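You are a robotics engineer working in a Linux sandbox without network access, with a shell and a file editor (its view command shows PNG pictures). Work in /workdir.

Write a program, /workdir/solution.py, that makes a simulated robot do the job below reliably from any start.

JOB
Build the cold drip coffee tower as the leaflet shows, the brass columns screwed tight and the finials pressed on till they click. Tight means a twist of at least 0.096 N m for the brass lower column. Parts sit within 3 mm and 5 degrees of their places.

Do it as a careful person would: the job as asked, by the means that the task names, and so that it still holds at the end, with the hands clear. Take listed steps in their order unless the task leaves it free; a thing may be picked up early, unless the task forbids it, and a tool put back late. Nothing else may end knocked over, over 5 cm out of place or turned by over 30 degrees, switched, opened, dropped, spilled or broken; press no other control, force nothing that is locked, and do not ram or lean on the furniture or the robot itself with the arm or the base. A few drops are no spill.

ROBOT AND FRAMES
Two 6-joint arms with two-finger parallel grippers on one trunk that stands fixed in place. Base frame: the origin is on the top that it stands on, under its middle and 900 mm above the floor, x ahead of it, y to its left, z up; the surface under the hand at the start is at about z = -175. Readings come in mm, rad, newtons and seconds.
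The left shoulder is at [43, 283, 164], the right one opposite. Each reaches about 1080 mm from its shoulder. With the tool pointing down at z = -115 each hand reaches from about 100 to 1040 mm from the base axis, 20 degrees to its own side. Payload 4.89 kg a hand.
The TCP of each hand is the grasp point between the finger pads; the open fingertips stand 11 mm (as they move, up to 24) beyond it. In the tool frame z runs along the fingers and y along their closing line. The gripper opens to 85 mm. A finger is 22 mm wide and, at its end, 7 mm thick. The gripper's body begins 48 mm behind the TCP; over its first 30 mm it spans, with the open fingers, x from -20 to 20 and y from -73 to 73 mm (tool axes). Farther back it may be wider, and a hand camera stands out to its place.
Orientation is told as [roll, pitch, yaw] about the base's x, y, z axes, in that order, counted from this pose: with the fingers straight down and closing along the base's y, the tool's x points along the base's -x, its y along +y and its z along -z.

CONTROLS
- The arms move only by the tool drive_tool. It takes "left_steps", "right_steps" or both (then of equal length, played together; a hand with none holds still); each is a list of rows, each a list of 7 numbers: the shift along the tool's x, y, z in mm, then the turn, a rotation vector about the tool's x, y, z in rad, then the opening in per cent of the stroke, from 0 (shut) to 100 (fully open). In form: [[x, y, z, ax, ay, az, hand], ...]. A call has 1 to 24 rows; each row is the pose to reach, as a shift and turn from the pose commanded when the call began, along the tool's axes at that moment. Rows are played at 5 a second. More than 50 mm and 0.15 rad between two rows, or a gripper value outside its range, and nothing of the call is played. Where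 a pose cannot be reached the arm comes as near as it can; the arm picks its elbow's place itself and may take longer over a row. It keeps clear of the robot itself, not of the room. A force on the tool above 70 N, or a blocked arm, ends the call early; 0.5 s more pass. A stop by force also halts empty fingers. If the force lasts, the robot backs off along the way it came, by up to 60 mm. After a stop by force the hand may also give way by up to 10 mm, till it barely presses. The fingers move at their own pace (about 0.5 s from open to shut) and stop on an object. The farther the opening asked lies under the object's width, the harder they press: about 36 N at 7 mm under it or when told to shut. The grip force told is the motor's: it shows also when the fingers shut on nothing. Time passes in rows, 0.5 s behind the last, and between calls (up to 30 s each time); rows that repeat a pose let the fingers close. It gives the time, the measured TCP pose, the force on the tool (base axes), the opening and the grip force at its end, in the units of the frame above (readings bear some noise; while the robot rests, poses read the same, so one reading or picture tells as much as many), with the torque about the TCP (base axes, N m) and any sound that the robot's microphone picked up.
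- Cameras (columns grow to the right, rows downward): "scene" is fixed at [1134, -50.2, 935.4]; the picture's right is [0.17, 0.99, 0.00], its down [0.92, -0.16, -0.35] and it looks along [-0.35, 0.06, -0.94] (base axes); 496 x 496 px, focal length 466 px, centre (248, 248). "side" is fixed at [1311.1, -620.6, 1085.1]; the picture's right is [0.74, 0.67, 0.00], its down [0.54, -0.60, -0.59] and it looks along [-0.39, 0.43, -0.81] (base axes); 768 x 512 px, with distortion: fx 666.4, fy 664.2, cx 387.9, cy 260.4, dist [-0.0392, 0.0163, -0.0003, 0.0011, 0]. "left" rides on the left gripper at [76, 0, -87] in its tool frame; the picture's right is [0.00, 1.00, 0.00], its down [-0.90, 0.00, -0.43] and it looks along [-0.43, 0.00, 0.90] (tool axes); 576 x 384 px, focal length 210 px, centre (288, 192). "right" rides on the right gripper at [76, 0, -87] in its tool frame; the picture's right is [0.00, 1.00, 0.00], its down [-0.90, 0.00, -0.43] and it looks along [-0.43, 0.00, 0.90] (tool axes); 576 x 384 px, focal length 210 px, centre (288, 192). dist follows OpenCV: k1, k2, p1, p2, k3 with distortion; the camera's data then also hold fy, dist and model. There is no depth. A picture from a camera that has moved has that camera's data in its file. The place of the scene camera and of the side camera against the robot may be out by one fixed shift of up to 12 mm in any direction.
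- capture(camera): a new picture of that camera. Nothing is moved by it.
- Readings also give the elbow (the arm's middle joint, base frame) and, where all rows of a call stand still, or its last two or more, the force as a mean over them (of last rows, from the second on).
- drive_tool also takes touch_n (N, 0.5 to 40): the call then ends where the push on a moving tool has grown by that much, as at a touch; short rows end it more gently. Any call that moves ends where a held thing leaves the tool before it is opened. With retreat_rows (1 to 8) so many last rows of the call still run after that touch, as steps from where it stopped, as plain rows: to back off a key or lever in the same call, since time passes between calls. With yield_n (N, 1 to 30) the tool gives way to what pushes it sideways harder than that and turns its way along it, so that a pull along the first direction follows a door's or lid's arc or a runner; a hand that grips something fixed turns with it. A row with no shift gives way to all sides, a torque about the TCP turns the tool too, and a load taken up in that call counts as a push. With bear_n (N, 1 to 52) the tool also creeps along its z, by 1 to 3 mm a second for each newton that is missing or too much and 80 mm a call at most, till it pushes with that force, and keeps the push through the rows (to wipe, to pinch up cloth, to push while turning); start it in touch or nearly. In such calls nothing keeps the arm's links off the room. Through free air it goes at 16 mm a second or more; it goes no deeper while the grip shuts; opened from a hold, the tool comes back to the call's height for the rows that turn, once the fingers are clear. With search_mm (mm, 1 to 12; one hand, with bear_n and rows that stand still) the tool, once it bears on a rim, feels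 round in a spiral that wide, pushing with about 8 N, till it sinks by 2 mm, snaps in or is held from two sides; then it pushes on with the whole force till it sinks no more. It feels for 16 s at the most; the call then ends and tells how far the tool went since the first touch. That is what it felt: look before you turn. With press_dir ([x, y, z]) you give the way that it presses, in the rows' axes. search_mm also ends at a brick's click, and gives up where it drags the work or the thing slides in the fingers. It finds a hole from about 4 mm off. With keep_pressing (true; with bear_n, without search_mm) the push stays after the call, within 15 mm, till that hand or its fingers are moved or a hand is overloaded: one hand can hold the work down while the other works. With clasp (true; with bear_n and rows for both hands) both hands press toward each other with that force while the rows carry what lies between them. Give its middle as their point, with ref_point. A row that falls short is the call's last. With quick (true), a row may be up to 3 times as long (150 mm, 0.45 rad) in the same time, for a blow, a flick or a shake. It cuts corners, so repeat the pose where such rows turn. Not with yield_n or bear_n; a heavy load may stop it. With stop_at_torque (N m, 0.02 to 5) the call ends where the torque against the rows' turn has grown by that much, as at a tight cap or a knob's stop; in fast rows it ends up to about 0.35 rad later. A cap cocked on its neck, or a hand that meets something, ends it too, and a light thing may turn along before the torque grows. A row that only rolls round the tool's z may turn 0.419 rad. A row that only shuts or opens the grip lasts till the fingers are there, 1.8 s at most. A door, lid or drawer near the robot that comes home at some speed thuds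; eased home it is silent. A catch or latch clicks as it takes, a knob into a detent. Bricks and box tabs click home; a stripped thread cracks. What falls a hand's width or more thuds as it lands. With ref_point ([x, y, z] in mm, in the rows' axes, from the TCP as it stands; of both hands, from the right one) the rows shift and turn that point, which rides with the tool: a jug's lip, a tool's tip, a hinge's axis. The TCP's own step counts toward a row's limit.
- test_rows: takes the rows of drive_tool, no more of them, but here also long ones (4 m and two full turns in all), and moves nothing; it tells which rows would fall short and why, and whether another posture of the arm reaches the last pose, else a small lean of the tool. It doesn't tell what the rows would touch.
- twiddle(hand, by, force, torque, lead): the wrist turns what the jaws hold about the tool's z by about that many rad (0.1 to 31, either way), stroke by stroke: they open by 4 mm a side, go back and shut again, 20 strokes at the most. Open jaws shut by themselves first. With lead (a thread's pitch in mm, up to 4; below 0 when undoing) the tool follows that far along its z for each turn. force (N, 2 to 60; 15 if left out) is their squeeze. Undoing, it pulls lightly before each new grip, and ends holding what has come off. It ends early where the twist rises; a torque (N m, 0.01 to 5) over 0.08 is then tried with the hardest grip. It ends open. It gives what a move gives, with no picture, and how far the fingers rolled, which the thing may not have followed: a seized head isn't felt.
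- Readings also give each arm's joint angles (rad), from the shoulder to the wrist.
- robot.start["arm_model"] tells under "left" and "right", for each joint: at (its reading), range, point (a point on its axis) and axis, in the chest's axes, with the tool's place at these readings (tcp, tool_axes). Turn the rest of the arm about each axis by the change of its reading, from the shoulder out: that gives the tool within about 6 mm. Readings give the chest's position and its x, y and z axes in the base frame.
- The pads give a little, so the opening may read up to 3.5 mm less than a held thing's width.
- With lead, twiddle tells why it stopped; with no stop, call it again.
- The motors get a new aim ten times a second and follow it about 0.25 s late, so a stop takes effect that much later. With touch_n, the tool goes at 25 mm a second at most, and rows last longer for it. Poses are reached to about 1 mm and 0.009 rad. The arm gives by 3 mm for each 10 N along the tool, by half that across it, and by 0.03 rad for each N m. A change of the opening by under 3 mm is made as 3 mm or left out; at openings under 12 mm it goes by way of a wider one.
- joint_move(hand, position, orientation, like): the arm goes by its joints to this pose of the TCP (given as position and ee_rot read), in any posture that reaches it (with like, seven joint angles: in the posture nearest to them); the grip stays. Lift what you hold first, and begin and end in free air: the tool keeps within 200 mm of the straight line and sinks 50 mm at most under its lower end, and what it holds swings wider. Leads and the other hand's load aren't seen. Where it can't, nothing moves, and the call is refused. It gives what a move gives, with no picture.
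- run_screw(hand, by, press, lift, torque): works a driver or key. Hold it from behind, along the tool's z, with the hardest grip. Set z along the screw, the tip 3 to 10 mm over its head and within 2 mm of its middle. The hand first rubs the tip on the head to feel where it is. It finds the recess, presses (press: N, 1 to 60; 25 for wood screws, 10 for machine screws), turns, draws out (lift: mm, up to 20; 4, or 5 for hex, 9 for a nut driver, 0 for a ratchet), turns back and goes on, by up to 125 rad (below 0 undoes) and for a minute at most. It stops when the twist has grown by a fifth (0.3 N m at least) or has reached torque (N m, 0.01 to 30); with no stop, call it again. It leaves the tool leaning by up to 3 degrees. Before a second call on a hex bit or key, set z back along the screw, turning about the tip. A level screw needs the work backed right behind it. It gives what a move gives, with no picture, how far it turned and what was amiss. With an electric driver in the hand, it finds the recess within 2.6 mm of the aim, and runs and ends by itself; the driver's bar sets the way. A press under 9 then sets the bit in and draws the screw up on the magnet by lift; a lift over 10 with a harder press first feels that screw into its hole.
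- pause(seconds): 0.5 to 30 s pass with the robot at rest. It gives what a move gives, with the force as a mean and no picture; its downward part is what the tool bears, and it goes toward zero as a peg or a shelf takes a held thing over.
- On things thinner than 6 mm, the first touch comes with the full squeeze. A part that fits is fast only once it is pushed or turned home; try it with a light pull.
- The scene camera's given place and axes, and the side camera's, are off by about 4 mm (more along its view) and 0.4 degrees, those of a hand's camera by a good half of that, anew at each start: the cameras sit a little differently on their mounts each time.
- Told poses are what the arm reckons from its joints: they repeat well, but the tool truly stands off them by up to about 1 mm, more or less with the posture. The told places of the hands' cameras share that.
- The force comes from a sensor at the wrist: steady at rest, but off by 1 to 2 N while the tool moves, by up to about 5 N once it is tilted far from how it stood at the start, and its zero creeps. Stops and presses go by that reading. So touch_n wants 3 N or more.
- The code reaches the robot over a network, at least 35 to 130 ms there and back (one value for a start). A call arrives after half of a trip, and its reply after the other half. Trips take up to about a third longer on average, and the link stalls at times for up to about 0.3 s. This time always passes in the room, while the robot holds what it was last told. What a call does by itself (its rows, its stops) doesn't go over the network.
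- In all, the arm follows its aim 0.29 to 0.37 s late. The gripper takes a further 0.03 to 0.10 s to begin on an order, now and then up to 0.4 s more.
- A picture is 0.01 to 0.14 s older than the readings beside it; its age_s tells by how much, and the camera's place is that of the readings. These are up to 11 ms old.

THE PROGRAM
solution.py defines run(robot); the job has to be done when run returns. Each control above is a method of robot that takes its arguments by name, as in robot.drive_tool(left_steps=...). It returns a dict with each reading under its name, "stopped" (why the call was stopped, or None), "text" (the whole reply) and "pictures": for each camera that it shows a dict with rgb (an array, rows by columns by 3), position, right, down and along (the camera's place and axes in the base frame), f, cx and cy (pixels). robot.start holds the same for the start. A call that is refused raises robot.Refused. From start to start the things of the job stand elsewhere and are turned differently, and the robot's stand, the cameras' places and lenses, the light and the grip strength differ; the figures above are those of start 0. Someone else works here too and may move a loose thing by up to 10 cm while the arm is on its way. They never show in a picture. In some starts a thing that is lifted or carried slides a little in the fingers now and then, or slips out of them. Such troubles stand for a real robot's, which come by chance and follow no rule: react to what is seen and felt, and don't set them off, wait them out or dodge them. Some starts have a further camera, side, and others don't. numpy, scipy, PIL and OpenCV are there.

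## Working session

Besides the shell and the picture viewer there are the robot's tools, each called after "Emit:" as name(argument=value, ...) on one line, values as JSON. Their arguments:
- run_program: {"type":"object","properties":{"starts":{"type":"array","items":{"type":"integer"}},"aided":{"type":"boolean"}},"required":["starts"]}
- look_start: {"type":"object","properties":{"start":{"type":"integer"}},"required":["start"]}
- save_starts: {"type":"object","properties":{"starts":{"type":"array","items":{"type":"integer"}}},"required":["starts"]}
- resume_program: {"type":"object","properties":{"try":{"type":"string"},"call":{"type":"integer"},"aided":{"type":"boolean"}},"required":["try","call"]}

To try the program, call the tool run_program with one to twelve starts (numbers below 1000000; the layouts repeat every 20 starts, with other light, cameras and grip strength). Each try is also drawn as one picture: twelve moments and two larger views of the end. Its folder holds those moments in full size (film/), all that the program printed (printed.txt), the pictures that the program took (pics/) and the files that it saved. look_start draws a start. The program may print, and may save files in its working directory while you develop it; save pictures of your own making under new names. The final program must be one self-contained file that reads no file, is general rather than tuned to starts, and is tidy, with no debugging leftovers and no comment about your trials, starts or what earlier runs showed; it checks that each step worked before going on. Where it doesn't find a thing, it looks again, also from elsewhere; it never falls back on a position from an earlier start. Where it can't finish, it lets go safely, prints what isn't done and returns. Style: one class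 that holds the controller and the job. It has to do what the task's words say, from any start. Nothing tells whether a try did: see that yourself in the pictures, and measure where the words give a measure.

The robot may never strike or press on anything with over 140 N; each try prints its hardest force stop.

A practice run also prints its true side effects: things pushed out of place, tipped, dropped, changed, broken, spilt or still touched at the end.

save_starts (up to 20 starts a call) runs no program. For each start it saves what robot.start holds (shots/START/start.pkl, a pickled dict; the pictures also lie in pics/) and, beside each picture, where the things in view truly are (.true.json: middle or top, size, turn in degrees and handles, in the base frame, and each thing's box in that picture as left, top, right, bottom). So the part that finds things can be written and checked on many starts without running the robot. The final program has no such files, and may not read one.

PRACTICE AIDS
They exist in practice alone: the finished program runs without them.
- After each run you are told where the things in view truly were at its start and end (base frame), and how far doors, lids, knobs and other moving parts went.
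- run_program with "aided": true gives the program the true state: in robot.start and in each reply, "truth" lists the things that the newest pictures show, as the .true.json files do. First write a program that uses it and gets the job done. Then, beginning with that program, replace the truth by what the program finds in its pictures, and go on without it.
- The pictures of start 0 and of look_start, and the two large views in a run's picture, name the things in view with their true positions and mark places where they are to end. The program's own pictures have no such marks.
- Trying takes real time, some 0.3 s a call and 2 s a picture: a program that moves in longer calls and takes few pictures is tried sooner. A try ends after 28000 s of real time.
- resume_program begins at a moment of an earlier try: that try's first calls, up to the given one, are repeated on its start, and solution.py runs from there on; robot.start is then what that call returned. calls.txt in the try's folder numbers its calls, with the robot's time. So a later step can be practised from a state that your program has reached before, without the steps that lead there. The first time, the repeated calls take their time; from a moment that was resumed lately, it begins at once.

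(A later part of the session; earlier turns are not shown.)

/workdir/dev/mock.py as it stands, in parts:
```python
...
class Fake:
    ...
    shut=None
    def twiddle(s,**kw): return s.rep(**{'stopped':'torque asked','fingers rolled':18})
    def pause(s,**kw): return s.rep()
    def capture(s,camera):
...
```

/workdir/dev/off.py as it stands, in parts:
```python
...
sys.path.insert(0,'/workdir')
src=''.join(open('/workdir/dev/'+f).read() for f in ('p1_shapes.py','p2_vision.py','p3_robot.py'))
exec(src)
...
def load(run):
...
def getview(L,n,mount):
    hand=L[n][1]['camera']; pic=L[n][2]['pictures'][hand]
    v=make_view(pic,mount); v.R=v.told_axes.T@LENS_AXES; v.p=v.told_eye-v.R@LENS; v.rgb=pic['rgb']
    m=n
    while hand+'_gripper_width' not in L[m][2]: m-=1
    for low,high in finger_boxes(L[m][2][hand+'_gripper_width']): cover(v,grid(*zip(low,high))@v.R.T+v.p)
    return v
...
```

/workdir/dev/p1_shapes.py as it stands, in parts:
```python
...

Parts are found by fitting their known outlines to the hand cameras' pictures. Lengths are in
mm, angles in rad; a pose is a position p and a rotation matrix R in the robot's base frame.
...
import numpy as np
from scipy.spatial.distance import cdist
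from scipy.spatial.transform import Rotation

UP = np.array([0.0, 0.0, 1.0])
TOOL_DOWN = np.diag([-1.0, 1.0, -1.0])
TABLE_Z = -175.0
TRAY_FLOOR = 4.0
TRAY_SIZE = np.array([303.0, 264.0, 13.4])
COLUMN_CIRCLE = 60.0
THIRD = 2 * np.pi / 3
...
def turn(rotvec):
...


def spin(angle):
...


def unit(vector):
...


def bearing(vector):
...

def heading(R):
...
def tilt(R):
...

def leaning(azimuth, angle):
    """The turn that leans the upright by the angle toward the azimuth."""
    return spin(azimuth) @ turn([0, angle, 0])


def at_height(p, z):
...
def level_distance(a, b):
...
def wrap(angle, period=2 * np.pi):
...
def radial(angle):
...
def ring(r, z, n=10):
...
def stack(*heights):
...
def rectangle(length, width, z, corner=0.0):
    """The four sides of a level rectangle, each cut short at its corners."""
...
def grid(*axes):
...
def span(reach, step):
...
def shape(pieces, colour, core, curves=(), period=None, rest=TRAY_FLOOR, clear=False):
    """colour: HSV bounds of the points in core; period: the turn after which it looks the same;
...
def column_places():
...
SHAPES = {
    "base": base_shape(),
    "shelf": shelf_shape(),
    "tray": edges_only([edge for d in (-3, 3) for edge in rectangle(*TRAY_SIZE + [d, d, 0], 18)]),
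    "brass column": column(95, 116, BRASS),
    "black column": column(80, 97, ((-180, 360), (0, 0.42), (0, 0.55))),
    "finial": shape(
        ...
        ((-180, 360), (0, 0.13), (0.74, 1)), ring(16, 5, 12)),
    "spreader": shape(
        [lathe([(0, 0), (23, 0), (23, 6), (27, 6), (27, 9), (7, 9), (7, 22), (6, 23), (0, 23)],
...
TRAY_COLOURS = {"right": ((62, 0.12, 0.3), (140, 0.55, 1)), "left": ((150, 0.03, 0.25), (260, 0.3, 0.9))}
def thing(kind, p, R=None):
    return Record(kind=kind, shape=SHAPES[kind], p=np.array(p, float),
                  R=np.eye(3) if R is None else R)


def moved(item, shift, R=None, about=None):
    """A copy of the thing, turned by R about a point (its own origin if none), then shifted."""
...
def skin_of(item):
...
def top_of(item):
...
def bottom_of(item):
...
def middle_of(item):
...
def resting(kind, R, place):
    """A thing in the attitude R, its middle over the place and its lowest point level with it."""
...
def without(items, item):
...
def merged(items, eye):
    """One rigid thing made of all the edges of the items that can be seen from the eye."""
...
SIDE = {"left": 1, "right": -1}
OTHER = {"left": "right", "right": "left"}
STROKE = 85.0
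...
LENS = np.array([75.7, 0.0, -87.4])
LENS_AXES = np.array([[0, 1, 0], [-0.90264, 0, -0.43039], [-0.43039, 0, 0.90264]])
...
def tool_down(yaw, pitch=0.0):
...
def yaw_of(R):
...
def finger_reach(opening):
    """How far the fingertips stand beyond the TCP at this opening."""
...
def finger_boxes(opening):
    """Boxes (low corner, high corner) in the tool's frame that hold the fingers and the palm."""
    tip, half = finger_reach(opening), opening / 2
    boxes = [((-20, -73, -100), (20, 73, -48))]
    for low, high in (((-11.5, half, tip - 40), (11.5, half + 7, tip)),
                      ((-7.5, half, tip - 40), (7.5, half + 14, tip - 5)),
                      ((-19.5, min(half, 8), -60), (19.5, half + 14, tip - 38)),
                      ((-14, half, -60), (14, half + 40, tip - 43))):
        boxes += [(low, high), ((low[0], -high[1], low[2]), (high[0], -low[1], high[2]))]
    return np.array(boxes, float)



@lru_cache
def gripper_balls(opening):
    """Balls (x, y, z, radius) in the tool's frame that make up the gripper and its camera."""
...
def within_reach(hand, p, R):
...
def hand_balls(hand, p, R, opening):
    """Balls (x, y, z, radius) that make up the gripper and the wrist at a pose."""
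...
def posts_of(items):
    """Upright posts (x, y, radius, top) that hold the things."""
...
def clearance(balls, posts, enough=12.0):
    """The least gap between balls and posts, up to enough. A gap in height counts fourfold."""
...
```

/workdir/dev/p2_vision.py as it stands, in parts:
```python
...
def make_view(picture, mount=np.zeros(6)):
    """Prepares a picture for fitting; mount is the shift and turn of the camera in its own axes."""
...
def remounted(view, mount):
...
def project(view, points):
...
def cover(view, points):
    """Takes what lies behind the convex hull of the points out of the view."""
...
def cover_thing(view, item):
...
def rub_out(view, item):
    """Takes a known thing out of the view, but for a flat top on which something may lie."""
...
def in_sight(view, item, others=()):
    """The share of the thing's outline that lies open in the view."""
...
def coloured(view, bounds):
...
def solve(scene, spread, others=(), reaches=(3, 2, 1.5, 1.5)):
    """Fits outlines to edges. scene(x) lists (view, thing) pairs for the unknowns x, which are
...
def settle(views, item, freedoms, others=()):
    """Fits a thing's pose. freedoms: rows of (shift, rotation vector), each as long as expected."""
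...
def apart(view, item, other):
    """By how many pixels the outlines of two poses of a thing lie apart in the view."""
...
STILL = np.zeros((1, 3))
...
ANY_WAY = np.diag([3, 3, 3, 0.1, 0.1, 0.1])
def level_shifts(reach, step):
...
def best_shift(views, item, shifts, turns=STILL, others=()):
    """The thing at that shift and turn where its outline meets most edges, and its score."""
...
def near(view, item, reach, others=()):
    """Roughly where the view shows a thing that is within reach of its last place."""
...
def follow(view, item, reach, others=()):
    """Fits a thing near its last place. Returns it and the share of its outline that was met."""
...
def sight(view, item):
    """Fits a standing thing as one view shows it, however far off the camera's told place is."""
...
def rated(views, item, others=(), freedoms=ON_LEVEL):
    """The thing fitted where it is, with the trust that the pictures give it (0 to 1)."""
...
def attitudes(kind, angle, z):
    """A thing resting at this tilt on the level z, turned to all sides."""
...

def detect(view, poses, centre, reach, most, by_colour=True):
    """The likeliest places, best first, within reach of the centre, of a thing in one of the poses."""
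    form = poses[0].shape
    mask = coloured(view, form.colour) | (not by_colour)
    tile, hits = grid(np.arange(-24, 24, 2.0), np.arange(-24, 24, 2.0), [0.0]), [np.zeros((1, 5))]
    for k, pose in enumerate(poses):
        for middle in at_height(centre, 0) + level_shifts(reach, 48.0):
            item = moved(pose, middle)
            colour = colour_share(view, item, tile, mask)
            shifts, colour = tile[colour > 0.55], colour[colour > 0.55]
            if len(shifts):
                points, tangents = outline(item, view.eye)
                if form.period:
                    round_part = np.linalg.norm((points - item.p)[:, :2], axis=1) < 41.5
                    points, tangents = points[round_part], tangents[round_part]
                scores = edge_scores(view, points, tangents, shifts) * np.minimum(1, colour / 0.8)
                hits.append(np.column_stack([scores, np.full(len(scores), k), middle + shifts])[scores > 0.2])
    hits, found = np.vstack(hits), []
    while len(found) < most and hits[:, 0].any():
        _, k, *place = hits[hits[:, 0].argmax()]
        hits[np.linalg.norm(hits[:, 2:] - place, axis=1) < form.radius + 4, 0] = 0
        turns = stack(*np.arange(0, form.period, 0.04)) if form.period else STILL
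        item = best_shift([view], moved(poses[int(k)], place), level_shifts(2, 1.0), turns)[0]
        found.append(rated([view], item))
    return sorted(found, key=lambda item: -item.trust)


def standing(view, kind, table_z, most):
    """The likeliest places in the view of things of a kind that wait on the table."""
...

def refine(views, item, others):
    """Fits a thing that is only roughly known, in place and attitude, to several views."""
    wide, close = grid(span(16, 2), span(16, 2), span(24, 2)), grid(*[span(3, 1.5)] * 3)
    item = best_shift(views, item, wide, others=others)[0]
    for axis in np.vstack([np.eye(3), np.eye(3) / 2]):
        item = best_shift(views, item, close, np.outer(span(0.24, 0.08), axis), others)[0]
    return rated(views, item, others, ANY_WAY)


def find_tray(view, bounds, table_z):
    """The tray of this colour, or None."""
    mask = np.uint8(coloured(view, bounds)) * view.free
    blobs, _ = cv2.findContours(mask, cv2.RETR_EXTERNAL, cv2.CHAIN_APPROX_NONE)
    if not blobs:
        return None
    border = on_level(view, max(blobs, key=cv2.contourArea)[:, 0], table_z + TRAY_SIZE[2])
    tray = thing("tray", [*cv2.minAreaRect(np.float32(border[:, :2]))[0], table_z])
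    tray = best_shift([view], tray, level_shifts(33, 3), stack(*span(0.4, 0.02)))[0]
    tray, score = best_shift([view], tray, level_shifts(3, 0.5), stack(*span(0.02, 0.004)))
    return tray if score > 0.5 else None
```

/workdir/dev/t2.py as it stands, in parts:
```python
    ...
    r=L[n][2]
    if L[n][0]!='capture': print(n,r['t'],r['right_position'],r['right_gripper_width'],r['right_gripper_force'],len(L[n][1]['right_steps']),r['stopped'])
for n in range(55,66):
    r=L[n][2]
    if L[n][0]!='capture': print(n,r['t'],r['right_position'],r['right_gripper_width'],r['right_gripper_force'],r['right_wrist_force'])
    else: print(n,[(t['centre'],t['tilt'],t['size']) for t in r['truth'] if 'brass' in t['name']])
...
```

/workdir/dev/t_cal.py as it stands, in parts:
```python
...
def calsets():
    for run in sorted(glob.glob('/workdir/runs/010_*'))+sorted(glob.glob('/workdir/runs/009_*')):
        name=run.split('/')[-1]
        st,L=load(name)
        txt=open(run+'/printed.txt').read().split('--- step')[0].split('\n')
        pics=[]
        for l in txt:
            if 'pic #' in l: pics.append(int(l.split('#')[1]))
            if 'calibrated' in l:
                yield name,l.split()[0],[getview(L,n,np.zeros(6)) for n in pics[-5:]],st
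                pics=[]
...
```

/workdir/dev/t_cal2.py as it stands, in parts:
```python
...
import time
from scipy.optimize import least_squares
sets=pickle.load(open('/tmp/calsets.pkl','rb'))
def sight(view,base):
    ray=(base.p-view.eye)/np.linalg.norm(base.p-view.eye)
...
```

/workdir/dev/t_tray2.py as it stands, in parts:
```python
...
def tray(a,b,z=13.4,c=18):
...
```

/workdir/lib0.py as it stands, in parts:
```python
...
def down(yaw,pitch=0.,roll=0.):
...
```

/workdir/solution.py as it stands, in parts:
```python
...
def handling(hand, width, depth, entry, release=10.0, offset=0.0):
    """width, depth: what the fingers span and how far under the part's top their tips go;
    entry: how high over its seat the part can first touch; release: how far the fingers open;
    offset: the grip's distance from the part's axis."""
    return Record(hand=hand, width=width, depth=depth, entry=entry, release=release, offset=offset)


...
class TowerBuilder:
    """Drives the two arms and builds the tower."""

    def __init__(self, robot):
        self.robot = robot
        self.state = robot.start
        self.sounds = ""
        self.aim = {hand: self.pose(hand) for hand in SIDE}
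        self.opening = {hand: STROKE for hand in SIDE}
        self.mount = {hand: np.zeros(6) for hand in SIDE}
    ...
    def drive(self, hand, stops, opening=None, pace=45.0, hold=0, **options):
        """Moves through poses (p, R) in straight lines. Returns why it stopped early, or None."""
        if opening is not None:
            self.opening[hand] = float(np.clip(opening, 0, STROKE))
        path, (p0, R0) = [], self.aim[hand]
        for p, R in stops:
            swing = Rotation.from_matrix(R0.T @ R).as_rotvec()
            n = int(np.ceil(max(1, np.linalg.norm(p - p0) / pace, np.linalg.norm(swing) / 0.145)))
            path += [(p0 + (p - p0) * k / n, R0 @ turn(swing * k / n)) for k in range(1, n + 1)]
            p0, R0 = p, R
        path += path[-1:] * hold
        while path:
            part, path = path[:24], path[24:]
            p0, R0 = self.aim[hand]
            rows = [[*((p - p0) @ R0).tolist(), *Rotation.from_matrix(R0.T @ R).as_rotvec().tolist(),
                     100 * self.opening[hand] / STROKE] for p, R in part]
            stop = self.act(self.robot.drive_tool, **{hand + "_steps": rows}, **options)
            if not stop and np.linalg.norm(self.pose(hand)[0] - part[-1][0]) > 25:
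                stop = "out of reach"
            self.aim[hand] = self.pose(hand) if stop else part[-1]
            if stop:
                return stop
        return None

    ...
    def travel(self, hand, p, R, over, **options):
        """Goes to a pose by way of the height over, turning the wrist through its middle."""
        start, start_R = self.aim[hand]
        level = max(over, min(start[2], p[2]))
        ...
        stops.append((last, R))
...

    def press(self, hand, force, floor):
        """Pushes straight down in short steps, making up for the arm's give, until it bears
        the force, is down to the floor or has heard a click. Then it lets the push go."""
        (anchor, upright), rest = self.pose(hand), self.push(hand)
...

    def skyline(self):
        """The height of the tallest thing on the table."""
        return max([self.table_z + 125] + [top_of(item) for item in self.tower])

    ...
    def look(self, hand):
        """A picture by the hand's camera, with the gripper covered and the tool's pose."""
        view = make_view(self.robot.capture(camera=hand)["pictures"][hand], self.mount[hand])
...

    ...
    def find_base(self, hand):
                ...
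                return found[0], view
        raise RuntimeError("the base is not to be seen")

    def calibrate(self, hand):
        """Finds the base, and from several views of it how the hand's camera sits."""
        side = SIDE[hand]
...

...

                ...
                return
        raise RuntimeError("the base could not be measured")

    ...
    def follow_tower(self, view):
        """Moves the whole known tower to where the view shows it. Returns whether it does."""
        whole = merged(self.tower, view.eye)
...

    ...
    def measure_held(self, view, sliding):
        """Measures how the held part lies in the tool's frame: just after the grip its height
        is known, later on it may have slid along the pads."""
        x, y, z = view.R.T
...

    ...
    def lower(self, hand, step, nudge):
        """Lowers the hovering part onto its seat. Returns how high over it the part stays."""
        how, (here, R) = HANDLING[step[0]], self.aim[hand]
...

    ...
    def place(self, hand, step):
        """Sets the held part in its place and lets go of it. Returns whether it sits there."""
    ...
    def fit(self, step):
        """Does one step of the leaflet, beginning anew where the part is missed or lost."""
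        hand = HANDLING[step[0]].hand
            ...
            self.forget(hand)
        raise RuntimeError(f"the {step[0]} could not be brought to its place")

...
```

```bash
cd /workdir/dev && python3 - <<'E'
s=open('p1_shapes.py').read()
s=s.replace('''    return np.array(boxes, float)



@lru_cache''','''    return np.array(boxes, float)


@lru_cache''')
s=s.replace('''from scipy.spatial.distance import cdist
''','''from scipy.optimize import least_squares
from scipy.spatial.distance import cdist
''')
s=s.replace('''    return Record(kind=kind, shape=SHAPES[kind], p=np.array(p, float),
                  R=np.eye(3) if R is None else R)
''','''    return Record(kind=kind, shape=SHAPES[kind], p=np.array(p, float),
                  R=np.eye(3) if R is None else R, examined=False)
''')
s=s.replace('''def leaning(azimuth, angle):''','''def angle_between(R, other):
    return Rotation.from_matrix(R.T @ other).magnitude()


def leaning(azimuth, angle):''')
s+='''

def tray_posts(tray, beside):
    """Posts for a tray's rim and floor and for what stands beside it, given in the tray's frame."""
    rim = np.vstack([points for points, _ in rectangle(*TRAY_SIZE)])
    posts = np.vstack([np.insert(rim, 2, 3.5, axis=1), beside,
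                       grid(span(120, 30), span(105, 35), [25], [TRAY_FLOOR])])
    posts[:, [0, 1, 3]] = posts[:, [0, 1, 3]] @ tray.R.T + tray.p
    return posts


def roomiest(hand, poses, posts, roomy=10.0):
    """Of poses (p, R, width, opening, cost) the one with most room for the hand at the least cost."""
    best, best_merit = None, -np.inf
    for pose in sorted(poses, key=lambda pose: pose.cost):
        if roomy - pose.cost > best_merit and within_reach(hand, pose.p, pose.R):
            pose.room = min(clearance(hand_balls(hand, pose.p, pose.R, opening), posts, roomy)
                            for opening in (pose.width, pose.opening))
            merit = pose.room + 4 * min(pose.room - 2, 0) - pose.cost
            if merit > best_merit:
                best, best_merit = pose, merit
    if best is None:
        raise RuntimeError(f"a part lies beyond the reach of the {hand} hand")
    return best
'''
open('p1_shapes.py','w').write(s)

s=open('p2_vision.py').read()
a=s.index('def refine(views'); b=s.index('def find_tray')
s=s[:a]+'''def refine(views, item, others):
    """Fits a thing that is only roughly known, in place and attitude, to several views."""
    wide, close = grid(span(16, 2), span(16, 2), span(24, 2)), grid(*[span(3, 1.5)] * 3)
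    item = best_shift(views, item, wide, others=others)[0]
    for axis in np.vstack([np.eye(3), np.eye(3) / 2]):
        item = best_shift(views, item, close, np.outer(span(0.24, 0.08), axis), others)[0]
    return rated(views, item, others, ANY_WAY)


def recognise(views, hunch, others):
    """Works out from several views how a thing lies that is suspected in about this place."""
    middle, guesses = middle_of(hunch), [hunch]
    for angle in hunch.shape.tilts:
        poses = attitudes(hunch.kind, angle, bottom_of(hunch))
        for guess in detect(views[0], poses, middle, 0, 1):
            guesses.append(guess)
            if len(poses) > 1:
                guesses.append(moved(guess, 0, spin(np.pi), middle_of(guess)))
    item = max((refine(views, guess, others) for guess in guesses), key=lambda item: item.trust)
    off = min(np.subtract(item.shape.tilts, tilt(item.R)), key=abs)
    level = moved(item, 0, turn(off * unit(np.cross(UP, item.R[:, 2]))), middle_of(item))
    level = rated(views, level, others, ANY_WAY[[0, 1, 2, 5]])
    return level if level.trust > item.trust - 0.04 else item


def fit_mount(views, base):
    """From several views of the base: how the camera sits, where the base stands, and the share
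    of its outline that is then met."""
    spread = np.array([2.5, 2.5, 4] + [0.004] * 3 + [8, 8, 1.0, 0.05])
    marks = ring(COLUMN_CIRCLE, 20, 6)

    def scene(x):
        item = moved(base, x[6:9], spin(x[9]))
        return [(remounted(view, x[:6]), item) for view in views]

    def marked(pairs):
        return np.ravel([project(view, marks @ item.R.T + item.p) for view, item in pairs])

    sighted = marked([(view, sight(view, base)) for view in views])
    rough = spread * least_squares(lambda x: np.append(2 * (marked(scene(x * spread)) - sighted), x),
                                   np.zeros(len(spread)), loss="soft_l1").x
    x, share = solve(lambda x: scene(rough + x), spread)
    return (rough + x)[:6], scene(rough + x)[0][1], share


'''+s[b:]
s=s.replace('''def detect(view, poses, centre, reach, most, by_colour=True):''','''def detect(view, poses, centre, reach, most):''')
s=s.replace('''    mask = coloured(view, form.colour) | (not by_colour)
''','''    mask = coloured(view, form.colour) | form.clear
''')
open('p2_vision.py','w').write(s)
E
cat > p3_robot.py <<'E'


# ---------------------------------------------------------------- the job

TWIST = 0.15
THREAD_PITCH = 1.1
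TRUSTED = 0.55
SEATED = 3.0
UPRIGHT = 0.5
NUDGES = ((0, 0), (0, 0), (1.5, 0), (-1.5, 0), (0, 1.5), (0, -1.5))

# Posts (x, y, radius, top) that the wrist keeps off: the robot's bench, and, from the middle of
# each hand's tray, the leaflet on its stand and the bin.
BENCH = grid([100], span(700, 100), [140], [0])
BESIDE_TRAY = {
    "left": np.vstack([grid([x], span(240, 60), [45], [top])
                       for x, top in ((-215, 60), (-275, 150), (-335, 280))]),
    "right": grid(span(240, 60), [-235, -295, -355], [45], [120]),
}


def handling(hand, width, depth, entry, release=10.0, offset=0.0):
    """width, depth: what the fingers span and how far under the part's top their tips go;
    entry: how high over its seat the part can first touch; release: how far the fingers open;
    offset: the grip's distance from the part's axis."""
    return Record(hand=hand, width=width, depth=depth, entry=entry, release=release, offset=offset)


HANDLING = {
    "brass column": handling("right", 17.6, 55, 12),
    "carafe": handling("left", 42, 10, 7),
    "funnel": handling("right", 47, 9, 9, release=8),
    "shelf": handling("left", 26, 9, 21, release=8, offset=28.0),
    "cup": handling("left", 54, 22, 14),
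    "filter": handling("right", 12, 12, 42, release=4),
    "spreader": handling("right", 14, 12, 7),
    "black column": handling("right", 17.6, 50, 14),
    "finial": handling("right", 18.6, 15, 10),
    "chamber": handling("left", 59, 22, 14),
    "valve": handling("left", 11.6, 14, 53, release=5),
    "lid": handling("right", 18, 12, 7),
}

# Each step: the part, the earlier steps that carry it (0 is the base), its height over their
# undersides, and which of the base's three studs it takes, if any.
LEAFLET = (
    [("brass column", [0], 20, k) for k in range(3)]
    + [("carafe", [0], 20, None), ("funnel", [4], 57, None), ("shelf", [1, 2, 3], 95, None),
       ("cup", [6], -5.5, None), ("filter", [7], 17.5, None), ("spreader", [7], 53, None)]
    + [("black column", [k], 103, None) for k in (1, 2, 3)]
    + [("shelf", [10, 11, 12], 80, None)]
    + [("finial", [k], 88, None) for k in (10, 11, 12)]
    + [("chamber", [13], -5.5, None), ("valve", [17], 17.5, None), ("lid", [17], 64, None)]
)


def grasps_from_above(item):
    """Poses of the hand that grip a standing thing as it is to be put in."""
    how, axis = HANDLING[item.kind], item.R[:, 2]
    lean = turn(tilt(item.R) * unit(np.cross(UP, axis)))
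    if how.offset:
        gaps = heading(lean.T @ item.R) + THIRD * (np.arange(3) + 0.5)
        ways = [(how.offset * radial(gap), wrap(gap + np.pi / 2, np.pi)) for gap in gaps]
    else:
        ways = [(np.zeros(3), yaw) for yaw in np.radians(np.arange(-90, 90, 5))]
    for shallow, narrow in grid([0, 1], [0, 1]):
        height = item.shape.height - how.depth * (1 - 0.35 * shallow) + finger_reach(how.width)
        for aside, yaw in ways:
            yield Record(p=item.p + lean @ (aside + height * UP), R=lean @ tool_down(yaw),
                         width=how.width, opening=how.width + (how.release if narrow else 15),
                         cost=2 * abs(yaw) + 5 * shallow + 4 * narrow)


def grasps_across(item):
    """Poses of the hand that grip a fallen thing across its waist, leaning toward its top so
    that the wrist can stand it up. The camera allows the hand less lean to its own side."""
    form, axis = item.shape, item.R[:, 2]
    width = 2 * form.radius
    for azimuth in [bearing(axis)] if np.hypot(*axis[:2]) > 0.1 else span(3.0, 0.3):
        for side, lean, depth, along in grid([1, -1], np.arange(0, 0.95, 0.13), [0, 3, 6, 10],
                                             [0, 0.15, -0.15]):
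            yaw = wrap(azimuth + np.pi * (side < 0))
            R = tool_down(yaw, side * lean)
            waist = item.p + (form.waist + along * form.height) * axis
            short = max(tilt(item.R) - lean - (0.65 if side > 0 else 0.9), 0)
            yield Record(p=waist + (depth - finger_reach(width)) * R[:, 2], R=R, width=width,
                         opening=width + 14,
                         cost=25 * short + 2 * lean + abs(yaw) + 0.6 * (10 - depth) + 12 * abs(along - 0.05))


def set_downs(held, width, spot):
    """Poses of the hand that stand the held thing on the spot, as upright as may be."""
    x, _, z = TOOL_DOWN @ held.R[:, 2]
    for yaw, most in grid(span(1.8, 0.3), [0.35, 0.55, 0.7, 0.85, 1.05]):
        R = tool_down(yaw, np.clip(-np.arctan2(x, z), -most, most))
        part = resting(held.kind, R @ held.R, spot)
        p = part.p - R @ held.p
        drop = max(spot[2] + 1.5 - p[2] - (gripper_balls(width)[:, :3] @ R[2]).min(), 0)
        yield Record(p=p + drop * UP, R=R, width=width, opening=min(width + 12, STROKE),
                     cost=20 * tilt(part.R) / part.shape.tipping + drop + abs(yaw))


def askew(held):
    """By how many mm the far end of a held thing stands off where the fingers' line would have it."""
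    return np.hypot(*held.R[:2, 2]) * max(held.shape.height, held.shape.radius)


def sits(item, seat):
    """Whether a thing is in its place, where it may still wait to be screwed or pressed down."""
    period, highest = item.shape.period, 7 if item.kind in ("brass column", "finial") else SEATED
    turned = abs(wrap(heading(item.R) - heading(seat.R), period)) if period else 0.0
    return (level_distance(item.p, seat.p) < 2.5 and -SEATED < item.p[2] - seat.p[2] < highest
            and max(tilt(item.R), turned) < 0.08)


class TowerBuilder:
    """Drives the two arms and builds the tower."""

    def __init__(self, robot):
        self.robot = robot
        self.state = robot.start
        self.sounds = ""
        self.aim = {hand: self.pose(hand) for hand in SIDE}
        self.opening = {hand: STROKE for hand in SIDE}
        self.mount = {hand: np.zeros(6) for hand in SIDE}
        self.table_z = TABLE_Z
        self.trays = {}
        self.loose = []
        self.tower = []
        self.held = None        # the part in the fingers, in the tool's frame
        self.mislaid = None     # near where the part of this step was last, once it is unknown
        self.felt = []          # posts where the fingers were stopped in this step

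    # ------------------------------------------------------------ moving

    def act(self, control, **arguments):
        self.state = control(**arguments)
        self.sounds += str(self.state.get("heard", ""))
        return self.state["stopped"]

    def pose(self, hand):
        R = Rotation.from_euler("xyz", self.state[hand + "_ee_rot"]).as_matrix() @ TOOL_DOWN
        return np.array(self.state[hand + "_position"], float), R

    def width(self, hand):
        return self.state[hand + "_gripper_width"]

    def push(self, hand):
        return self.state[hand + "_wrist_force"][2]

    def snapped(self):
        return "snap" in self.sounds or "click" in self.sounds

    def drive(self, hand, stops, opening=None, pace=45.0, hold=0, **options):
        """Moves through poses (p, R) in straight lines. Returns why it stopped early, or None."""
        if opening is not None:
            self.opening[hand] = float(np.clip(opening, 0, STROKE))
        path, (p0, R0) = [], self.aim[hand]
        for p, R in stops:
            swing = Rotation.from_matrix(R0.T @ R).as_rotvec()
            n = int(np.ceil(max(1, np.linalg.norm(p - p0) / pace, np.linalg.norm(swing) / 0.145)))
            path += [(p0 + (p - p0) * k / n, R0 @ turn(swing * k / n)) for k in range(1, n + 1)]
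            p0, R0 = p, R
        path += path[-1:] * hold
        while path:
            part, path = path[:24], path[24:]
            p0, R0 = self.aim[hand]
            rows = [[*((p - p0) @ R0).tolist(), *Rotation.from_matrix(R0.T @ R).as_rotvec().tolist(),
                     100 * self.opening[hand] / STROKE] for p, R in part]
            stop = self.act(self.robot.drive_tool, **{hand + "_steps": rows}, **options)
            (p, R), (p0, R0) = self.pose(hand), part[-1]
            if not stop and (np.linalg.norm(p - p0) > 25 or angle_between(R, R0) > 0.2):
                stop = "out of reach"
            self.aim[hand] = (p, R) if stop else (p0, R0)
            if stop:
                return stop
        return None

    def rise(self, hand, height, **options):
        p, R = self.aim[hand]
        return self.drive(hand, [(at_height(p, height), R)], **options)

    def feel_down(self, hand, p, R, slow_from, touch=5):
        """Goes down to a pose, the last part of the way slowly, or until something is touched."""
        return (self.drive(hand, [(p + slow_from * UP, R)], pace=5, touch_n=touch)
                or self.drive(hand, [(p, R)], pace=2, touch_n=4))

    def grip(self, hand, opening):
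        self.drive(hand, [self.aim[hand]], opening)

    def travel(self, hand, p, R, over, **options):
        """Goes to a pose by way of the height over, turning the wrist through its middle."""
        start, start_R = self.aim[hand]
        level = max(over, min(start[2], p[2]))
        first, last = (at_height(q, max(q[2], level)) for q in (start, p))
        stops = [(first, start_R)] if first[2] > start[2] + 1 else []
        if angle_between(start_R, R) > 1.2 or abs(yaw_of(start_R) - yaw_of(R)) > 2:
            stops.append(((first + last) / 2, tool_down((yaw_of(start_R) + yaw_of(R)) / 2)))
        stops.append((last, R))
        if last[2] > p[2]:
            stops.append((p, R))
        return self.drive(hand, stops, hold=1, **options)

    def press(self, hand, force, floor):
        """Pushes straight down in short steps, making up for the arm's give, until it bears
        the force, is down to the floor or has heard a click. Then it lets the push go."""
        (anchor, upright), rest = self.pose(hand), self.push(hand)
        for _ in range(20):
            (here, R), (p, aimed) = self.pose(hand), self.aim[hand]
            print("     press", (here - anchor).round(1), (p - anchor).round(1), self.state[hand + "_wrist_force"], self.sounds)  # DBG
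            if self.push(hand) - rest > force or here[2] < floor or self.snapped():
                break
            if self.drive(hand, [(p + at_height(anchor - here, -2.5), upright @ R.T @ aimed)], hold=1):
                break
        unloaded = self.pose(hand)[0][2] + 0.3
        self.drive(hand, [(at_height(anchor, unloaded), upright)], pace=5, hold=1)

    def skyline(self):
        """The height of the tallest thing on the table."""
        return max([self.table_z + 125] + [top_of(item) for item in self.tower + self.loose])

    def obstacles(self):
        """Posts (x, y, radius, top) for all that is known to stand about, the table included."""
        trays = [tray_posts(tray, BESIDE_TRAY[hand]) for hand, tray in self.trays.items() if tray]
        return np.vstack([(0, 0, 3000, self.table_z), BENCH, posts_of(self.loose + self.tower),
                          *trays, *self.felt])

    def park(self, hand):
        p = np.array([660.0, SIDE[hand] * 430.0, 120.0])
        if np.linalg.norm(self.aim[hand][0] - p) > 5:
            self.travel(hand, p, tool_down(0), self.skyline() + 50)

    # ------------------------------------------------------------ seeing

    def look(self, hand):
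        """A picture by the hand's camera, with the gripper covered and the tool's pose."""
        view = make_view(self.robot.capture(camera=hand)["pictures"][hand], self.mount[hand])
        view.R = view.told_axes.T @ LENS_AXES
        view.p = view.told_eye - view.R @ LENS
        self.aim[hand] = view.p, view.R
        for low, high in finger_boxes(self.width(hand)):
            cover(view, grid(*zip(low, high)) @ view.R.T + view.p)
        return view

    def look_from(self, hand, eye, yaw=0.0, pitch=0.0):
        R = tool_down(yaw, pitch)
        self.travel(hand, eye - R @ LENS, R, self.skyline() + 40, opening=STROKE)
        return self.look(hand)

    def lookout(self, place):
        """Where the camera overlooks the table around a place."""
        return at_height(place, max(self.table_z + 340, self.skyline() + 150)) - [50, 0, 0]

    def lookouts(self, hand):
        """Camera places from which to search the table, over the hand's own tray first."""
        return [self.lookout([x, SIDE[hand] * y]) for x, y in
                ((710, 310), (710, 60), (830, 150), (560, 200), (770, 420), (590, 450), (720, -120))]

    def find_base(self, hand):
        first, second, *rest = self.lookouts(hand)
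        for eye in [second, first, *rest]:
            view = self.look_from(hand, eye)
            found = standing(view, "base", self.table_z, 3)
            if found and found[0].trust > TRUSTED:
                return found[0], view
        raise RuntimeError("the base is not to be seen")

    def calibrate(self, hand):
        """Finds the base, and from several views of it how the hand's camera sits."""
        for _ in range(4):
            base, view = self.find_base(hand)
            views, around = [view], 1.1 * SIDE[hand]
            for yaw, pitch, back, height in ((-around, 0, 25, 185), (0, 0.3, 65, 200),
                                             (0, -0.5, 120, 190), (around, 0, 25, 185)):
                views.append(self.look_from(hand, base.p - back * radial(yaw) + height * UP, yaw, pitch))
            mount, base, share = fit_mount(views, base)
            print(hand, "calibrated", mount.round(4), base.p.round(1), round(share, 2))  # DBG
            if share > 0.72:
                if not self.tower:
                    self.table_z = base.p[2]
                base.p[2] = self.table_z
                self.mount[hand], self.tower = mount, [base]
                return
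        raise RuntimeError("the base could not be measured")

    def missing(self, hand):
        """How many things of each kind the hand has still to fetch and knows no place of."""
        steps = [step[0] for step in LEAFLET[len(self.tower) - 1:] if HANDLING[step[0]].hand == hand]
        known = [item.kind for item in self.loose]
        return {kind: steps.count(kind) - known.count(kind) for kind in steps}

    def spot(self, view, item, reach):
        """A loose thing as the view shows it near its last place."""
        others = without(self.loose, item) + self.tower
        return rated([view], near(view, item, reach, others), others)

    def take_stock(self, hand, view, but=None):
        """Forgets the hand's things that the view shows to be gone, notes the missing ones that
        stand in it, but for one kind, and takes all known things out of the view."""
        for item in list(self.loose):
            if (HANDLING[item.kind].hand == hand and level_distance(item.p, view.p) < 200
                    and in_sight(view, item, without(self.loose, item) + self.tower) > 0.8
                    and self.spot(view, item, 3).trust < 0.35):
                print("  gone", item.kind, item.p.round(1))  # DBG
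                self.loose = without(self.loose, item)
        for item in self.loose + self.tower:
            rub_out(view, item)
        found = [item for kind, count in self.missing(hand).items() if count > 0 and kind != but
                 for item in standing(view, kind, self.table_z, count + 3)]
        for item in sorted(found, key=lambda item: -item.trust - item.shape.height / 1000):
            if item.trust > 0.45 and self.missing(hand)[item.kind] > 0:
                item = rated([view], item)
                if item.trust > 0.45:
                    print("  stock", item.kind, item.p.round(1), round(item.trust, 2))  # DBG
                    self.loose.append(item)
                    rub_out(view, item)

    def survey(self, hand):
        """Notes where the hand's tray and the things on it stand."""
        view = self.look_from(hand, self.lookouts(hand)[0])
        self.trays[hand] = find_tray(view, TRAY_COLOURS[hand], self.table_z)
        print("tray", hand, self.trays[hand] and (self.trays[hand].p.round(1), round(heading(self.trays[hand].R), 3)))  # DBG
        self.take_stock(hand, view)

    def hunches(self, view, seat):
        """Where in the view, and how, the part of this seat may lie: on the table or the tower."""
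        form, centre = seat.shape, view.eye + [50, 0, 0]
        decks = [item.p[2] + item.shape.pieces[0].top for item in self.tower if item.shape.period]
        floors = ([(self.table_z + z, centre, 200) for z in {TRAY_FLOOR, form.rest}]
                  + [(z, self.tower[0].p, 48) for z in decks + [seat.p[2] + HANDLING[seat.kind].entry]])
        return [item for z, middle, reach in floors for angle in form.tilts
                for item in detect(view, attitudes(seat.kind, angle, z), middle, reach, 3)]

    def examine(self, hand, hunch):
        """Looks at a suspected part from all sides. Returns it as it lies, with the trust in it."""
        middle, posts, views = middle_of(hunch), self.obstacles(), []
        others = [item for item in self.loose + self.tower if level_distance(item.p, middle) < 200]
        for ahead, aside, pitch in ((0, 0, 0), (-0.2, 0.5, 0), (-0.45, 0, 0), (-0.2, -0.5, 0), (0.3, 0, 0.3)):
            R = tool_down(0, pitch)
            for height in range(190, 520, 30):
                eye = middle + height * np.array([ahead, aside, 1])
                if clearance(hand_balls(hand, eye - R @ LENS, R, STROKE), posts, 40) >= 40:
                    break
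            views.append(self.look_from(hand, eye, 0, pitch))
        views.sort(key=lambda view: -round(in_sight(view, hunch, others), 1))
        views = views[:2] + [view for view in views[2:] if in_sight(view, hunch, others) > 0.4]
        item = recognise(views, hunch, others)
        item.examined = True
        print("  examined", item.kind, middle_of(item).round(1), "tilt", round(np.degrees(tilt(item.R)), 1), "az", round(np.degrees(bearing(item.R[:, 2]))), "bottom", round(bottom_of(item), 1), "trust", round(item.trust, 2), len(views), "views")  # DBG
        return item

    def search(self, hand, seat):
        """Finds a part that is not where it was known: in its place, or anywhere on the table."""
        dismissed = [middle_of(item) for item in self.loose if item.kind == seat.kind]

        def new(item, gap):
            return all(np.linalg.norm(middle_of(item) - middle) > gap for middle in dismissed)

        for eye in [self.lookout(place) for place in self.mislaid] + self.lookouts(hand):
            view = self.look_from(hand, eye)
            hunches = [self.spot(view, seat, 3)]
            self.take_stock(hand, view, but=seat.kind)
            hunches = sorted(hunches + self.hunches(view, seat), key=lambda item: -item.trust)
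            print("  hunches", [(middle_of(i).round().tolist(), round(np.degrees(tilt(i.R))), round(float(i.trust), 2)) for i in hunches[:5]])  # DBG
            for hunch in hunches[:5]:
                if hunch.trust > 0.4 and new(hunch, 15):
                    item = self.examine(hand, hunch)
                    if item.trust > 0.5 and new(item, 8):
                        return item
                    dismissed.append(middle_of(hunch))
        raise RuntimeError(f"the {seat.kind} is not to be found")

    def find(self, hand, seat):
        """The loose part for a seat: the known one nearest to the base, unless one is mislaid."""
        known = [item for item in self.loose if item.kind == seat.kind]
        if self.mislaid or not known:
            return self.search(hand, seat)
        item = min(known, key=lambda item: level_distance(item.p, self.tower[0].p))
        self.loose = without(self.loose, item)
        return item

    def follow_tower(self, view):
        """Moves the whole known tower to where the view shows it. Returns whether it does."""
        def shifted(tower, whole, seen):
            return [moved(item, seen.p - whole.p, seen.R, whole.p) for item in tower]

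        tower, whole = self.tower, merged(self.tower, view.eye)
        seen, share = follow(view, whole, 5)
        print("  tower", (seen.p - whole.p).round(1), round(heading(seen.R), 3), round(share, 2))  # DBG
        if share < 0.45:
            rough = best_shift([view], whole, level_shifts(110, 2.5), stack(*span(0.6, 0.06)))[0]
            tower = shifted(tower, whole, rough)
            whole = merged(tower, view.eye)
            seen, share = follow(view, whole, 8)
            print("  tower moved", seen.p.round(1), round(heading(rough.R), 3), round(share, 2))  # DBG
            if share < 0.6:
                return False
        self.tower = shifted(tower, whole, seen)
        return True

    def see_tower(self, hand):
        """A view in which the held part and the tower have been measured anew."""
        for _ in range(3):
            view = self.look(hand)
            if self.held:
                self.measure_held(view, sliding=True)
            if self.follow_tower(view):
                return view
            self.rise(hand, view.p[2] + 60, hold=1)
        raise RuntimeError("the tower is not to be seen")

    def follow_part(self, view, k, reach):
        """Measures anew where a part of the tower stands. Returns whether it is within reach."""
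        item, share = follow(view, self.tower[k], 2, without(self.tower, self.tower[k]))
        print("  part", item.kind, item.p.round(1), (item.p - self.tower[k].p)[:2].round(1), round(heading(item.R), 3), round(share, 2))  # DBG
        there = share > 0.45 and level_distance(item.p, self.tower[k].p) < reach
        if there:
            self.tower[k] = item
        return there

    def measure_held(self, view, sliding):
        """Measures how the held part lies in the tool's frame: just after the grip its height
        is known, later on it may have slid along the pads or turned between them."""
        (x, y, z), none = view.R.T, np.zeros(3)
        before = moved(self.held, view.p, view.R, none)
        if sliding:
            shifts, turns = grid(span(5, 1.0), [0], np.arange(-4, 15)), np.outer(span(0.3, 0.05), y)
            freedoms = [(*0.5 * x, *none), (*4 * z, *none), (*none, *0.03 * y)]
        else:
            shifts, turns = grid(span(3, 1.0), [0], [0]), STILL
            freedoms = [(*2 * x, *none), (*none, *0.005 * y)]
        freedoms.append((*0.3 * y, *none))
        if before.shape.period:
            freedoms += [(*none, *0.03 * z), (*none, *0.005 * x)]
        item, share = settle([view], before, freedoms)
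        far, far_share = settle([view], best_shift([view], before, shifts @ view.R.T, turns)[0], freedoms)
        if far_share > share + 0.1:
            item, share = far, far_share
        cover_thing(view, item)
        held = moved(item, -view.p @ view.R, view.R.T, none)
        print("  held", held.p.round(1), "was", self.held.p.round(1), "tilt", np.degrees(Rotation.from_matrix(held.R @ self.held.R.T).as_rotvec()).round(1), round(share, 2), "far" * (item is far))  # DBG
        if share > 0.5 and (not sliding or apart(view, before, item) > 1.0):
            self.held = held

    # ------------------------------------------------------------ taking a part

    def holds(self, hand):
        return abs(self.width(hand) - self.held.width) < 4

    def take(self, hand, item):
        """Grips a loose part. Returns whether the fingers hold it."""
        posts, fallen = self.obstacles(), tilt(item.R) > UPRIGHT
        grasp = roomiest(hand, grasps_across(item) if fallen else grasps_from_above(item), posts)
        p, R = grasp.p, grasp.R
        beside = posts[cdist(posts[:, :2], [p[:2]])[:, 0] < posts[:, 2] + 75, 3]
        hover = max(*beside, top_of(item) + 12) + 15 + finger_reach(grasp.opening)
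        stop = self.travel(hand, at_height(p, hover), R, self.skyline() + 45 + 90 * fallen,
                           opening=grasp.opening)
        seen = self.spot(self.look(hand), item, 8)
        print("take", item.kind, seen.p.round(1), round(float(seen.trust), 2), "yaw", round(yaw_of(R), 2), "lean", round(np.degrees(tilt(R @ TOOL_DOWN))), "room", round(grasp.room, 1), "cost", round(grasp.cost, 1), stop)  # DBG
        if seen.trust > TRUSTED:
            turned = seen.R @ item.R.T
            item, p, R = seen, seen.p + turned @ (p - item.p), turned @ R
        elif not item.examined:
            return False
        stop = stop or self.drive(hand, [(at_height(p, hover), R)], pace=30)
        stop = stop or self.drive(hand, [(p, R)], pace=5, touch_n=5)
        here = self.pose(hand)[0]
        if np.linalg.norm(here - p) < 3:
            if stop:
                self.drive(hand, [(at_height(p, here[2] + 1), R)])
            self.grip(hand, 0)
            print("  width", self.width(hand), stop)  # DBG
            if abs(self.width(hand) - grasp.width) < 4:
                view, offset = self.look(hand), HANDLING[item.kind].offset
                self.held = moved(item, -view.p @ view.R, view.R.T, np.zeros(3))
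                self.held.p[1], self.held.width = np.copysign(offset, self.held.p[1]), grasp.width
                self.measure_held(view, sliding=False)
                return True
            self.grip(hand, grasp.opening)
        print("  missed", (here - p).round(1), stop)  # DBG
        for side in (-1, 1):
            x, y, z = here + R @ [0, side * (grasp.opening / 2 + 4), finger_reach(grasp.opening)]
            self.felt.append((x, y, 4.0, z + 3))
        self.rise(hand, max(hover, here[2]), pace=15)
        return False

    def free_spot(self, hand, posts):
        """A place on the table between the robot and the tower with room all round."""
        spots = grid(np.arange(450, 610, 30), self.tower[0].p[1] + span(150, 30), [self.table_z])
        posts = posts[posts[:, 3] > self.table_z]
        room = (cdist(spots[:, :2], posts[:, :2]) - posts[:, 2]).min(axis=1)
        way = np.linalg.norm(spots - self.aim[hand][0], axis=1)
        return spots[np.argmax(np.minimum(room, 90) - way / 10)]

    def put_aside(self, hand):
        """Stands what the fingers hold on a free spot, as upright as may be, and lets go of it."""
        self.grip(hand, 0)
        opening = self.width(hand) + 12
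        if self.width(hand) > 4:
            posts = self.obstacles()
            poses = set_downs(self.held, self.width(hand), self.free_spot(hand, posts))
            pose, hang = roomiest(hand, poses, posts), np.linalg.norm(skin_of(self.held), axis=1).max()
            print("aside", pose.p.round(1), "yaw", round(yaw_of(pose.R), 2), "lean", round(np.degrees(tilt(pose.R @ TOOL_DOWN))), "part tilt", round(np.degrees(tilt(pose.R @ self.held.R)), 1), "room", round(pose.room, 1), "cost", round(pose.cost, 1))  # DBG
            if not self.travel(hand, pose.p + 70 * UP, pose.R, self.skyline() + 70 + hang, pace=30):
                self.feel_down(hand, pose.p - 6 * UP, pose.R, 16)
                print("  down", (self.pose(hand)[0] - pose.p).round(1), self.width(hand))  # DBG
                self.rise(hand, self.pose(hand)[0][2] + 0.3, hold=1)
            elif self.width(hand) > 4:
                raise RuntimeError(f"the {self.held.kind} cannot be put down")
            self.grip(hand, opening)
        self.held, self.mislaid = None, [self.aim[hand][0]]
        self.rise(hand, self.aim[hand][0][2] + 70, pace=10)

    # ------------------------------------------------------------ putting it in place

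    def seat(self, step):
        """The part of a step as it is to stand. On the tower's axis it uses its play to keep to it."""
        kind, carriers, height, stud = step
        under = [self.tower[k] for k in carriers]
        p = np.mean([item.p for item in under], axis=0) + height * UP
        if len(under) == 3:
            bearings = np.array([bearing(item.p - p) for item in under])
            return thing(kind, p, spin(np.angle(np.exp(3j * bearings).sum()) / 3))
        if stud is not None:
            return thing(kind, p + under[0].R @ column_places()[stud])
        off = at_height(self.tower[0].p - p, 0)
        distance = np.linalg.norm(off)
        return thing(kind, p + unit(off) * min(distance, 0.8) * (distance < 10))

    def placing_pose(self, seat, yaw):
        """The pose of the hand, near this yaw, that brings the held part to its seat."""
        how, R = HANDLING[seat.kind], tool_down(yaw)
        if seat.shape.period:
            R = spin(wrap(heading(seat.R) - heading(R @ self.held.R), seat.shape.period)) @ R
        return Record(p=seat.p - R @ self.held.p, R=R, width=how.width,
                      opening=how.width + how.release, cost=2 * abs(yaw_of(R)))

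    def carry(self, hand, step):
        """Brings the held part to hover over its seat. Returns why it stopped early, or None."""
        seat = self.seat(step)
        posts = posts_of([item for k, item in enumerate(self.tower) if k not in step[1]])
        pose = roomiest(hand, [self.placing_pose(seat, yaw) for yaw in span(1.05, 0.087)], posts, 12.0)
        hang = pose.p[2] - seat.p[2]
        hover = max(max(map(top_of, self.tower)) + 15, seat.p[2] + HANDLING[seat.kind].entry + 40)
        print("carry", seat.kind, "yaw", round(yaw_of(pose.R), 2), "room", round(pose.room, 1))  # DBG
        return self.travel(hand, at_height(pose.p, hover + hang), pose.R,
                           self.skyline() + 20 + hang, pace=35)

    def lower(self, hand, seat, nudge):
        """Lowers the hovering part onto its seat. Returns how high over it the part stays."""
        entry, (here, R) = HANDLING[seat.kind].entry, self.aim[hand]
        pose = self.placing_pose(seat, yaw_of(R))
        p, R = pose.p + pose.R[:, :2] @ nudge, pose.R
        stop = (self.drive(hand, [(at_height(p, here[2]), R)], pace=30)
                or self.feel_down(hand, p - 8 * UP, R, min(entry + 14, 35)))
        gap = self.pose(hand)[0][2] - p[2]
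        print("  touch", stop and stop[:40], (self.pose(hand)[0] - p).round(1), self.state[hand + "_wrist_force"])  # DBG
        if self.holds(hand) and seat.kind not in ("brass column", "finial") and 2 < gap < entry + 2:
            self.press(hand, 10, p[2] + 0.5)
            gap = self.pose(hand)[0][2] - p[2]
        if gap < 7:
            self.drive(hand, [(p + (gap + 0.2) * UP, R)])
        return gap

    def twiddle(self, hand, way):
        stop = self.act(self.robot.twiddle, hand=hand, by=25 * way, force=20, lead=THREAD_PITCH * way,
                        torque=TWIST if way > 0 else 3 * TWIST)
        self.aim[hand], self.opening[hand] = self.pose(hand), self.width(hand)
        print("  twiddle", self.state["fingers rolled"], stop, self.pose(hand)[0].round(1), self.width(hand))  # DBG
        return stop

    def screw(self, hand, gap):
        """Screws the held column down and tight, or else off again. Returns whether it is fast."""
        floor = self.pose(hand)[0][2] - gap
        for _ in range(4):
            stop = self.twiddle(hand, 1)
            if stop:
                break
        if stop and "torque asked" in stop and self.pose(hand)[0][2] < floor + 2:
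            return True
        self.twiddle(hand, -1)
        self.grip(hand, 0)
        return False

    def insert(self, hand, step):
        """Sets the held part in its place, a brass column screwed tight. Returns whether it sits."""
        for nudge in NUDGES:
            stop = self.carry(hand, step)
            if not self.holds(hand):
                return False
            if stop:
                continue
            aimed, view = self.seat(step), self.see_tower(hand)
            if askew(self.held) > 2.5:
                return False
            for k in step[1]:
                self.follow_part(view, k, 1.5)
            seat = self.seat(step)
            if level_distance(seat.p, aimed.p) > 15:
                continue
            gap = self.lower(hand, seat, nudge)
            if not self.holds(hand):
                return False
            if seat.kind == "brass column":
                if -SEATED < gap < 7 and self.screw(hand, gap):
                    return True
            elif -SEATED < gap < (5.5 if seat.kind == "finial" else SEATED):
                return True
            self.rise(hand, view.p[2], pace=15)
        return False

    def let_go(self, hand, seat):
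        how = HANDLING[seat.kind]
        self.grip(hand, how.width + how.release)
        self.held, self.mislaid = None, [seat.p]
        self.rise(hand, max(map(top_of, self.tower + [seat])) + 8 + finger_reach(how.width), pace=10)

    def snap_on(self, hand, finial):
        """Presses on a finial with the shut fingertips until it clicks."""
        p = finial.p + (finial.shape.height + finger_reach(0)) * UP
        R = tool_down(yaw_of(self.aim[hand][1]))
        self.travel(hand, p + 10 * UP, R, max(p[2] + 10, self.skyline() + 30))
        self.grip(hand, 0)
        self.drive(hand, [(p - 3 * UP, R)], pace=2.5, touch_n=4)
        print("  top", (self.pose(hand)[0] - p).round(1))  # DBG
        self.press(hand, 55, p[2] - 4)
        self.rise(hand, p[2] + 10, pace=10)

    def confirm(self, hand, seat):
        """Takes a part that has been let go of into the tower if it is seen to be in its place."""
        self.rise(hand, self.aim[hand][0][2] + 25, opening=STROKE, hold=1)
        self.tower.append(seat)
        there = self.follow_part(self.see_tower(hand), -1, 2.5)
        if seat.kind == "finial":
            there = self.snapped()
        if not there:
            self.tower.pop()
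        return there

    def attempt(self, hand, step):
        """One try at a step of the leaflet. Returns whether the part is in the tower after it."""
        item, seat = self.find(hand, self.seat(step)), self.seat(step)
        self.mislaid, seated = [item.p], sits(item, seat)
        if seated and item.kind != "brass column":
            if item.kind == "finial" and not self.snapped():
                self.snap_on(hand, item)
                if not self.snapped():
                    print("A finial is in its place, but was not heard to click.")
            self.tower.append(moved(seat, at_height(item.p - seat.p, 0)))
            return True
        if not self.take(hand, item):
            return False
        if seated:
            done = self.screw(hand, item.p[2] - seat.p[2])
        else:
            self.rise(hand, self.aim[hand][0][2] + 20, pace=10)
            done = tilt(item.R) < UPRIGHT and self.holds(hand) and self.insert(hand, step)
        if not done:
            self.put_aside(hand)
            return False
        seat = self.seat(step)
        self.let_go(hand, seat)
        if seat.kind == "finial":
            self.snap_on(hand, seat)
        return self.confirm(hand, seat)

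    def fit(self, step):
        """Does one step of the leaflet, beginning anew where the part is missed or lost."""
        hand = HANDLING[step[0]].hand
        self.park(OTHER[hand])
        self.sounds, self.mislaid, self.felt = "", [], []
        if not any(self.attempt(hand, step) for _ in range(10)):
            raise RuntimeError(f"the {step[0]} could not be brought to its place")

    def give_up(self, trouble):
        """Says what is not done and puts down what a hand still holds."""
        steps = LEAFLET[max(len(self.tower) - 1, 0):]
        print(f"Stopped: {trouble}. Not fitted:", ", ".join(step[0] for step in steps))
        if self.held:
            hand = HANDLING[self.held.kind].hand
            try:
                self.put_aside(hand)
            except (RuntimeError, self.robot.Refused):
                self.drive(hand, [(at_height(self.aim[hand][0], self.table_z), self.aim[hand][1])],
                           pace=5, touch_n=4)
                self.grip(hand, self.width(hand) + 12)

    def build(self):
        try:
            for hand in ("right", "left"):
                self.park(OTHER[hand])
                self.calibrate(hand)
                self.survey(hand)
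            for step in LEAFLET:
                self.fit(step)
            print("The tower is built.")
        except (RuntimeError, ValueError, self.robot.Refused) as trouble:
            self.give_up(trouble)
        for hand in SIDE:
            self.park(hand)


def run(robot):
    TowerBuilder(robot).build()
E
sed -i 's/self.mislaid = None     # near where the part of this step was last, once it is unknown/self.mislaid = []       # where to look first for the part of this step, once it is lost/' p3_robot.py
cd /workdir && cat > dev/t3.py <<'E'
exec(open('/workdir/dev/off.py').read())
import time
S=pickle.load(open('/tmp/surveys.pkl','rb'))
class Rb: 
    start=pickle.load(open('/workdir/shots/0/start.pkl','rb'))
for name,hand,n,v,tz in S:
    b=TowerBuilder(Rb); b.table_z=tz; b.tower=[thing('base',[2000,0,tz])]
    t0=time.time()
    tr=find_tray(v,TRAY_COLOURS[hand],tz)
    import builtins; pr=builtins.print; builtins.print=lambda *a,**k:None
    b.take_stock(hand,v)
    builtins.print=pr
    print(name,hand,tr and (tr.p.round(1),round(heading(tr.R),3)),{k:c for k,c in b.missing(hand).items() if c},' '.join('%s%.2f'%(i.kind[:3],i.trust) for i in b.loose),round(time.time()-t0,1))
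E
python3 dev/t3.py
```

```text
Traceback (most recent call last):
  File "/workdir/dev/t3.py", line 9, in <module>
    tr=find_tray(v,TRAY_COLOURS[hand],tz)
  File "<string>", line 737, in find_tray
  File "<string>", line 514, in coloured
ValueError: too many values to unpack (expected 2)
```

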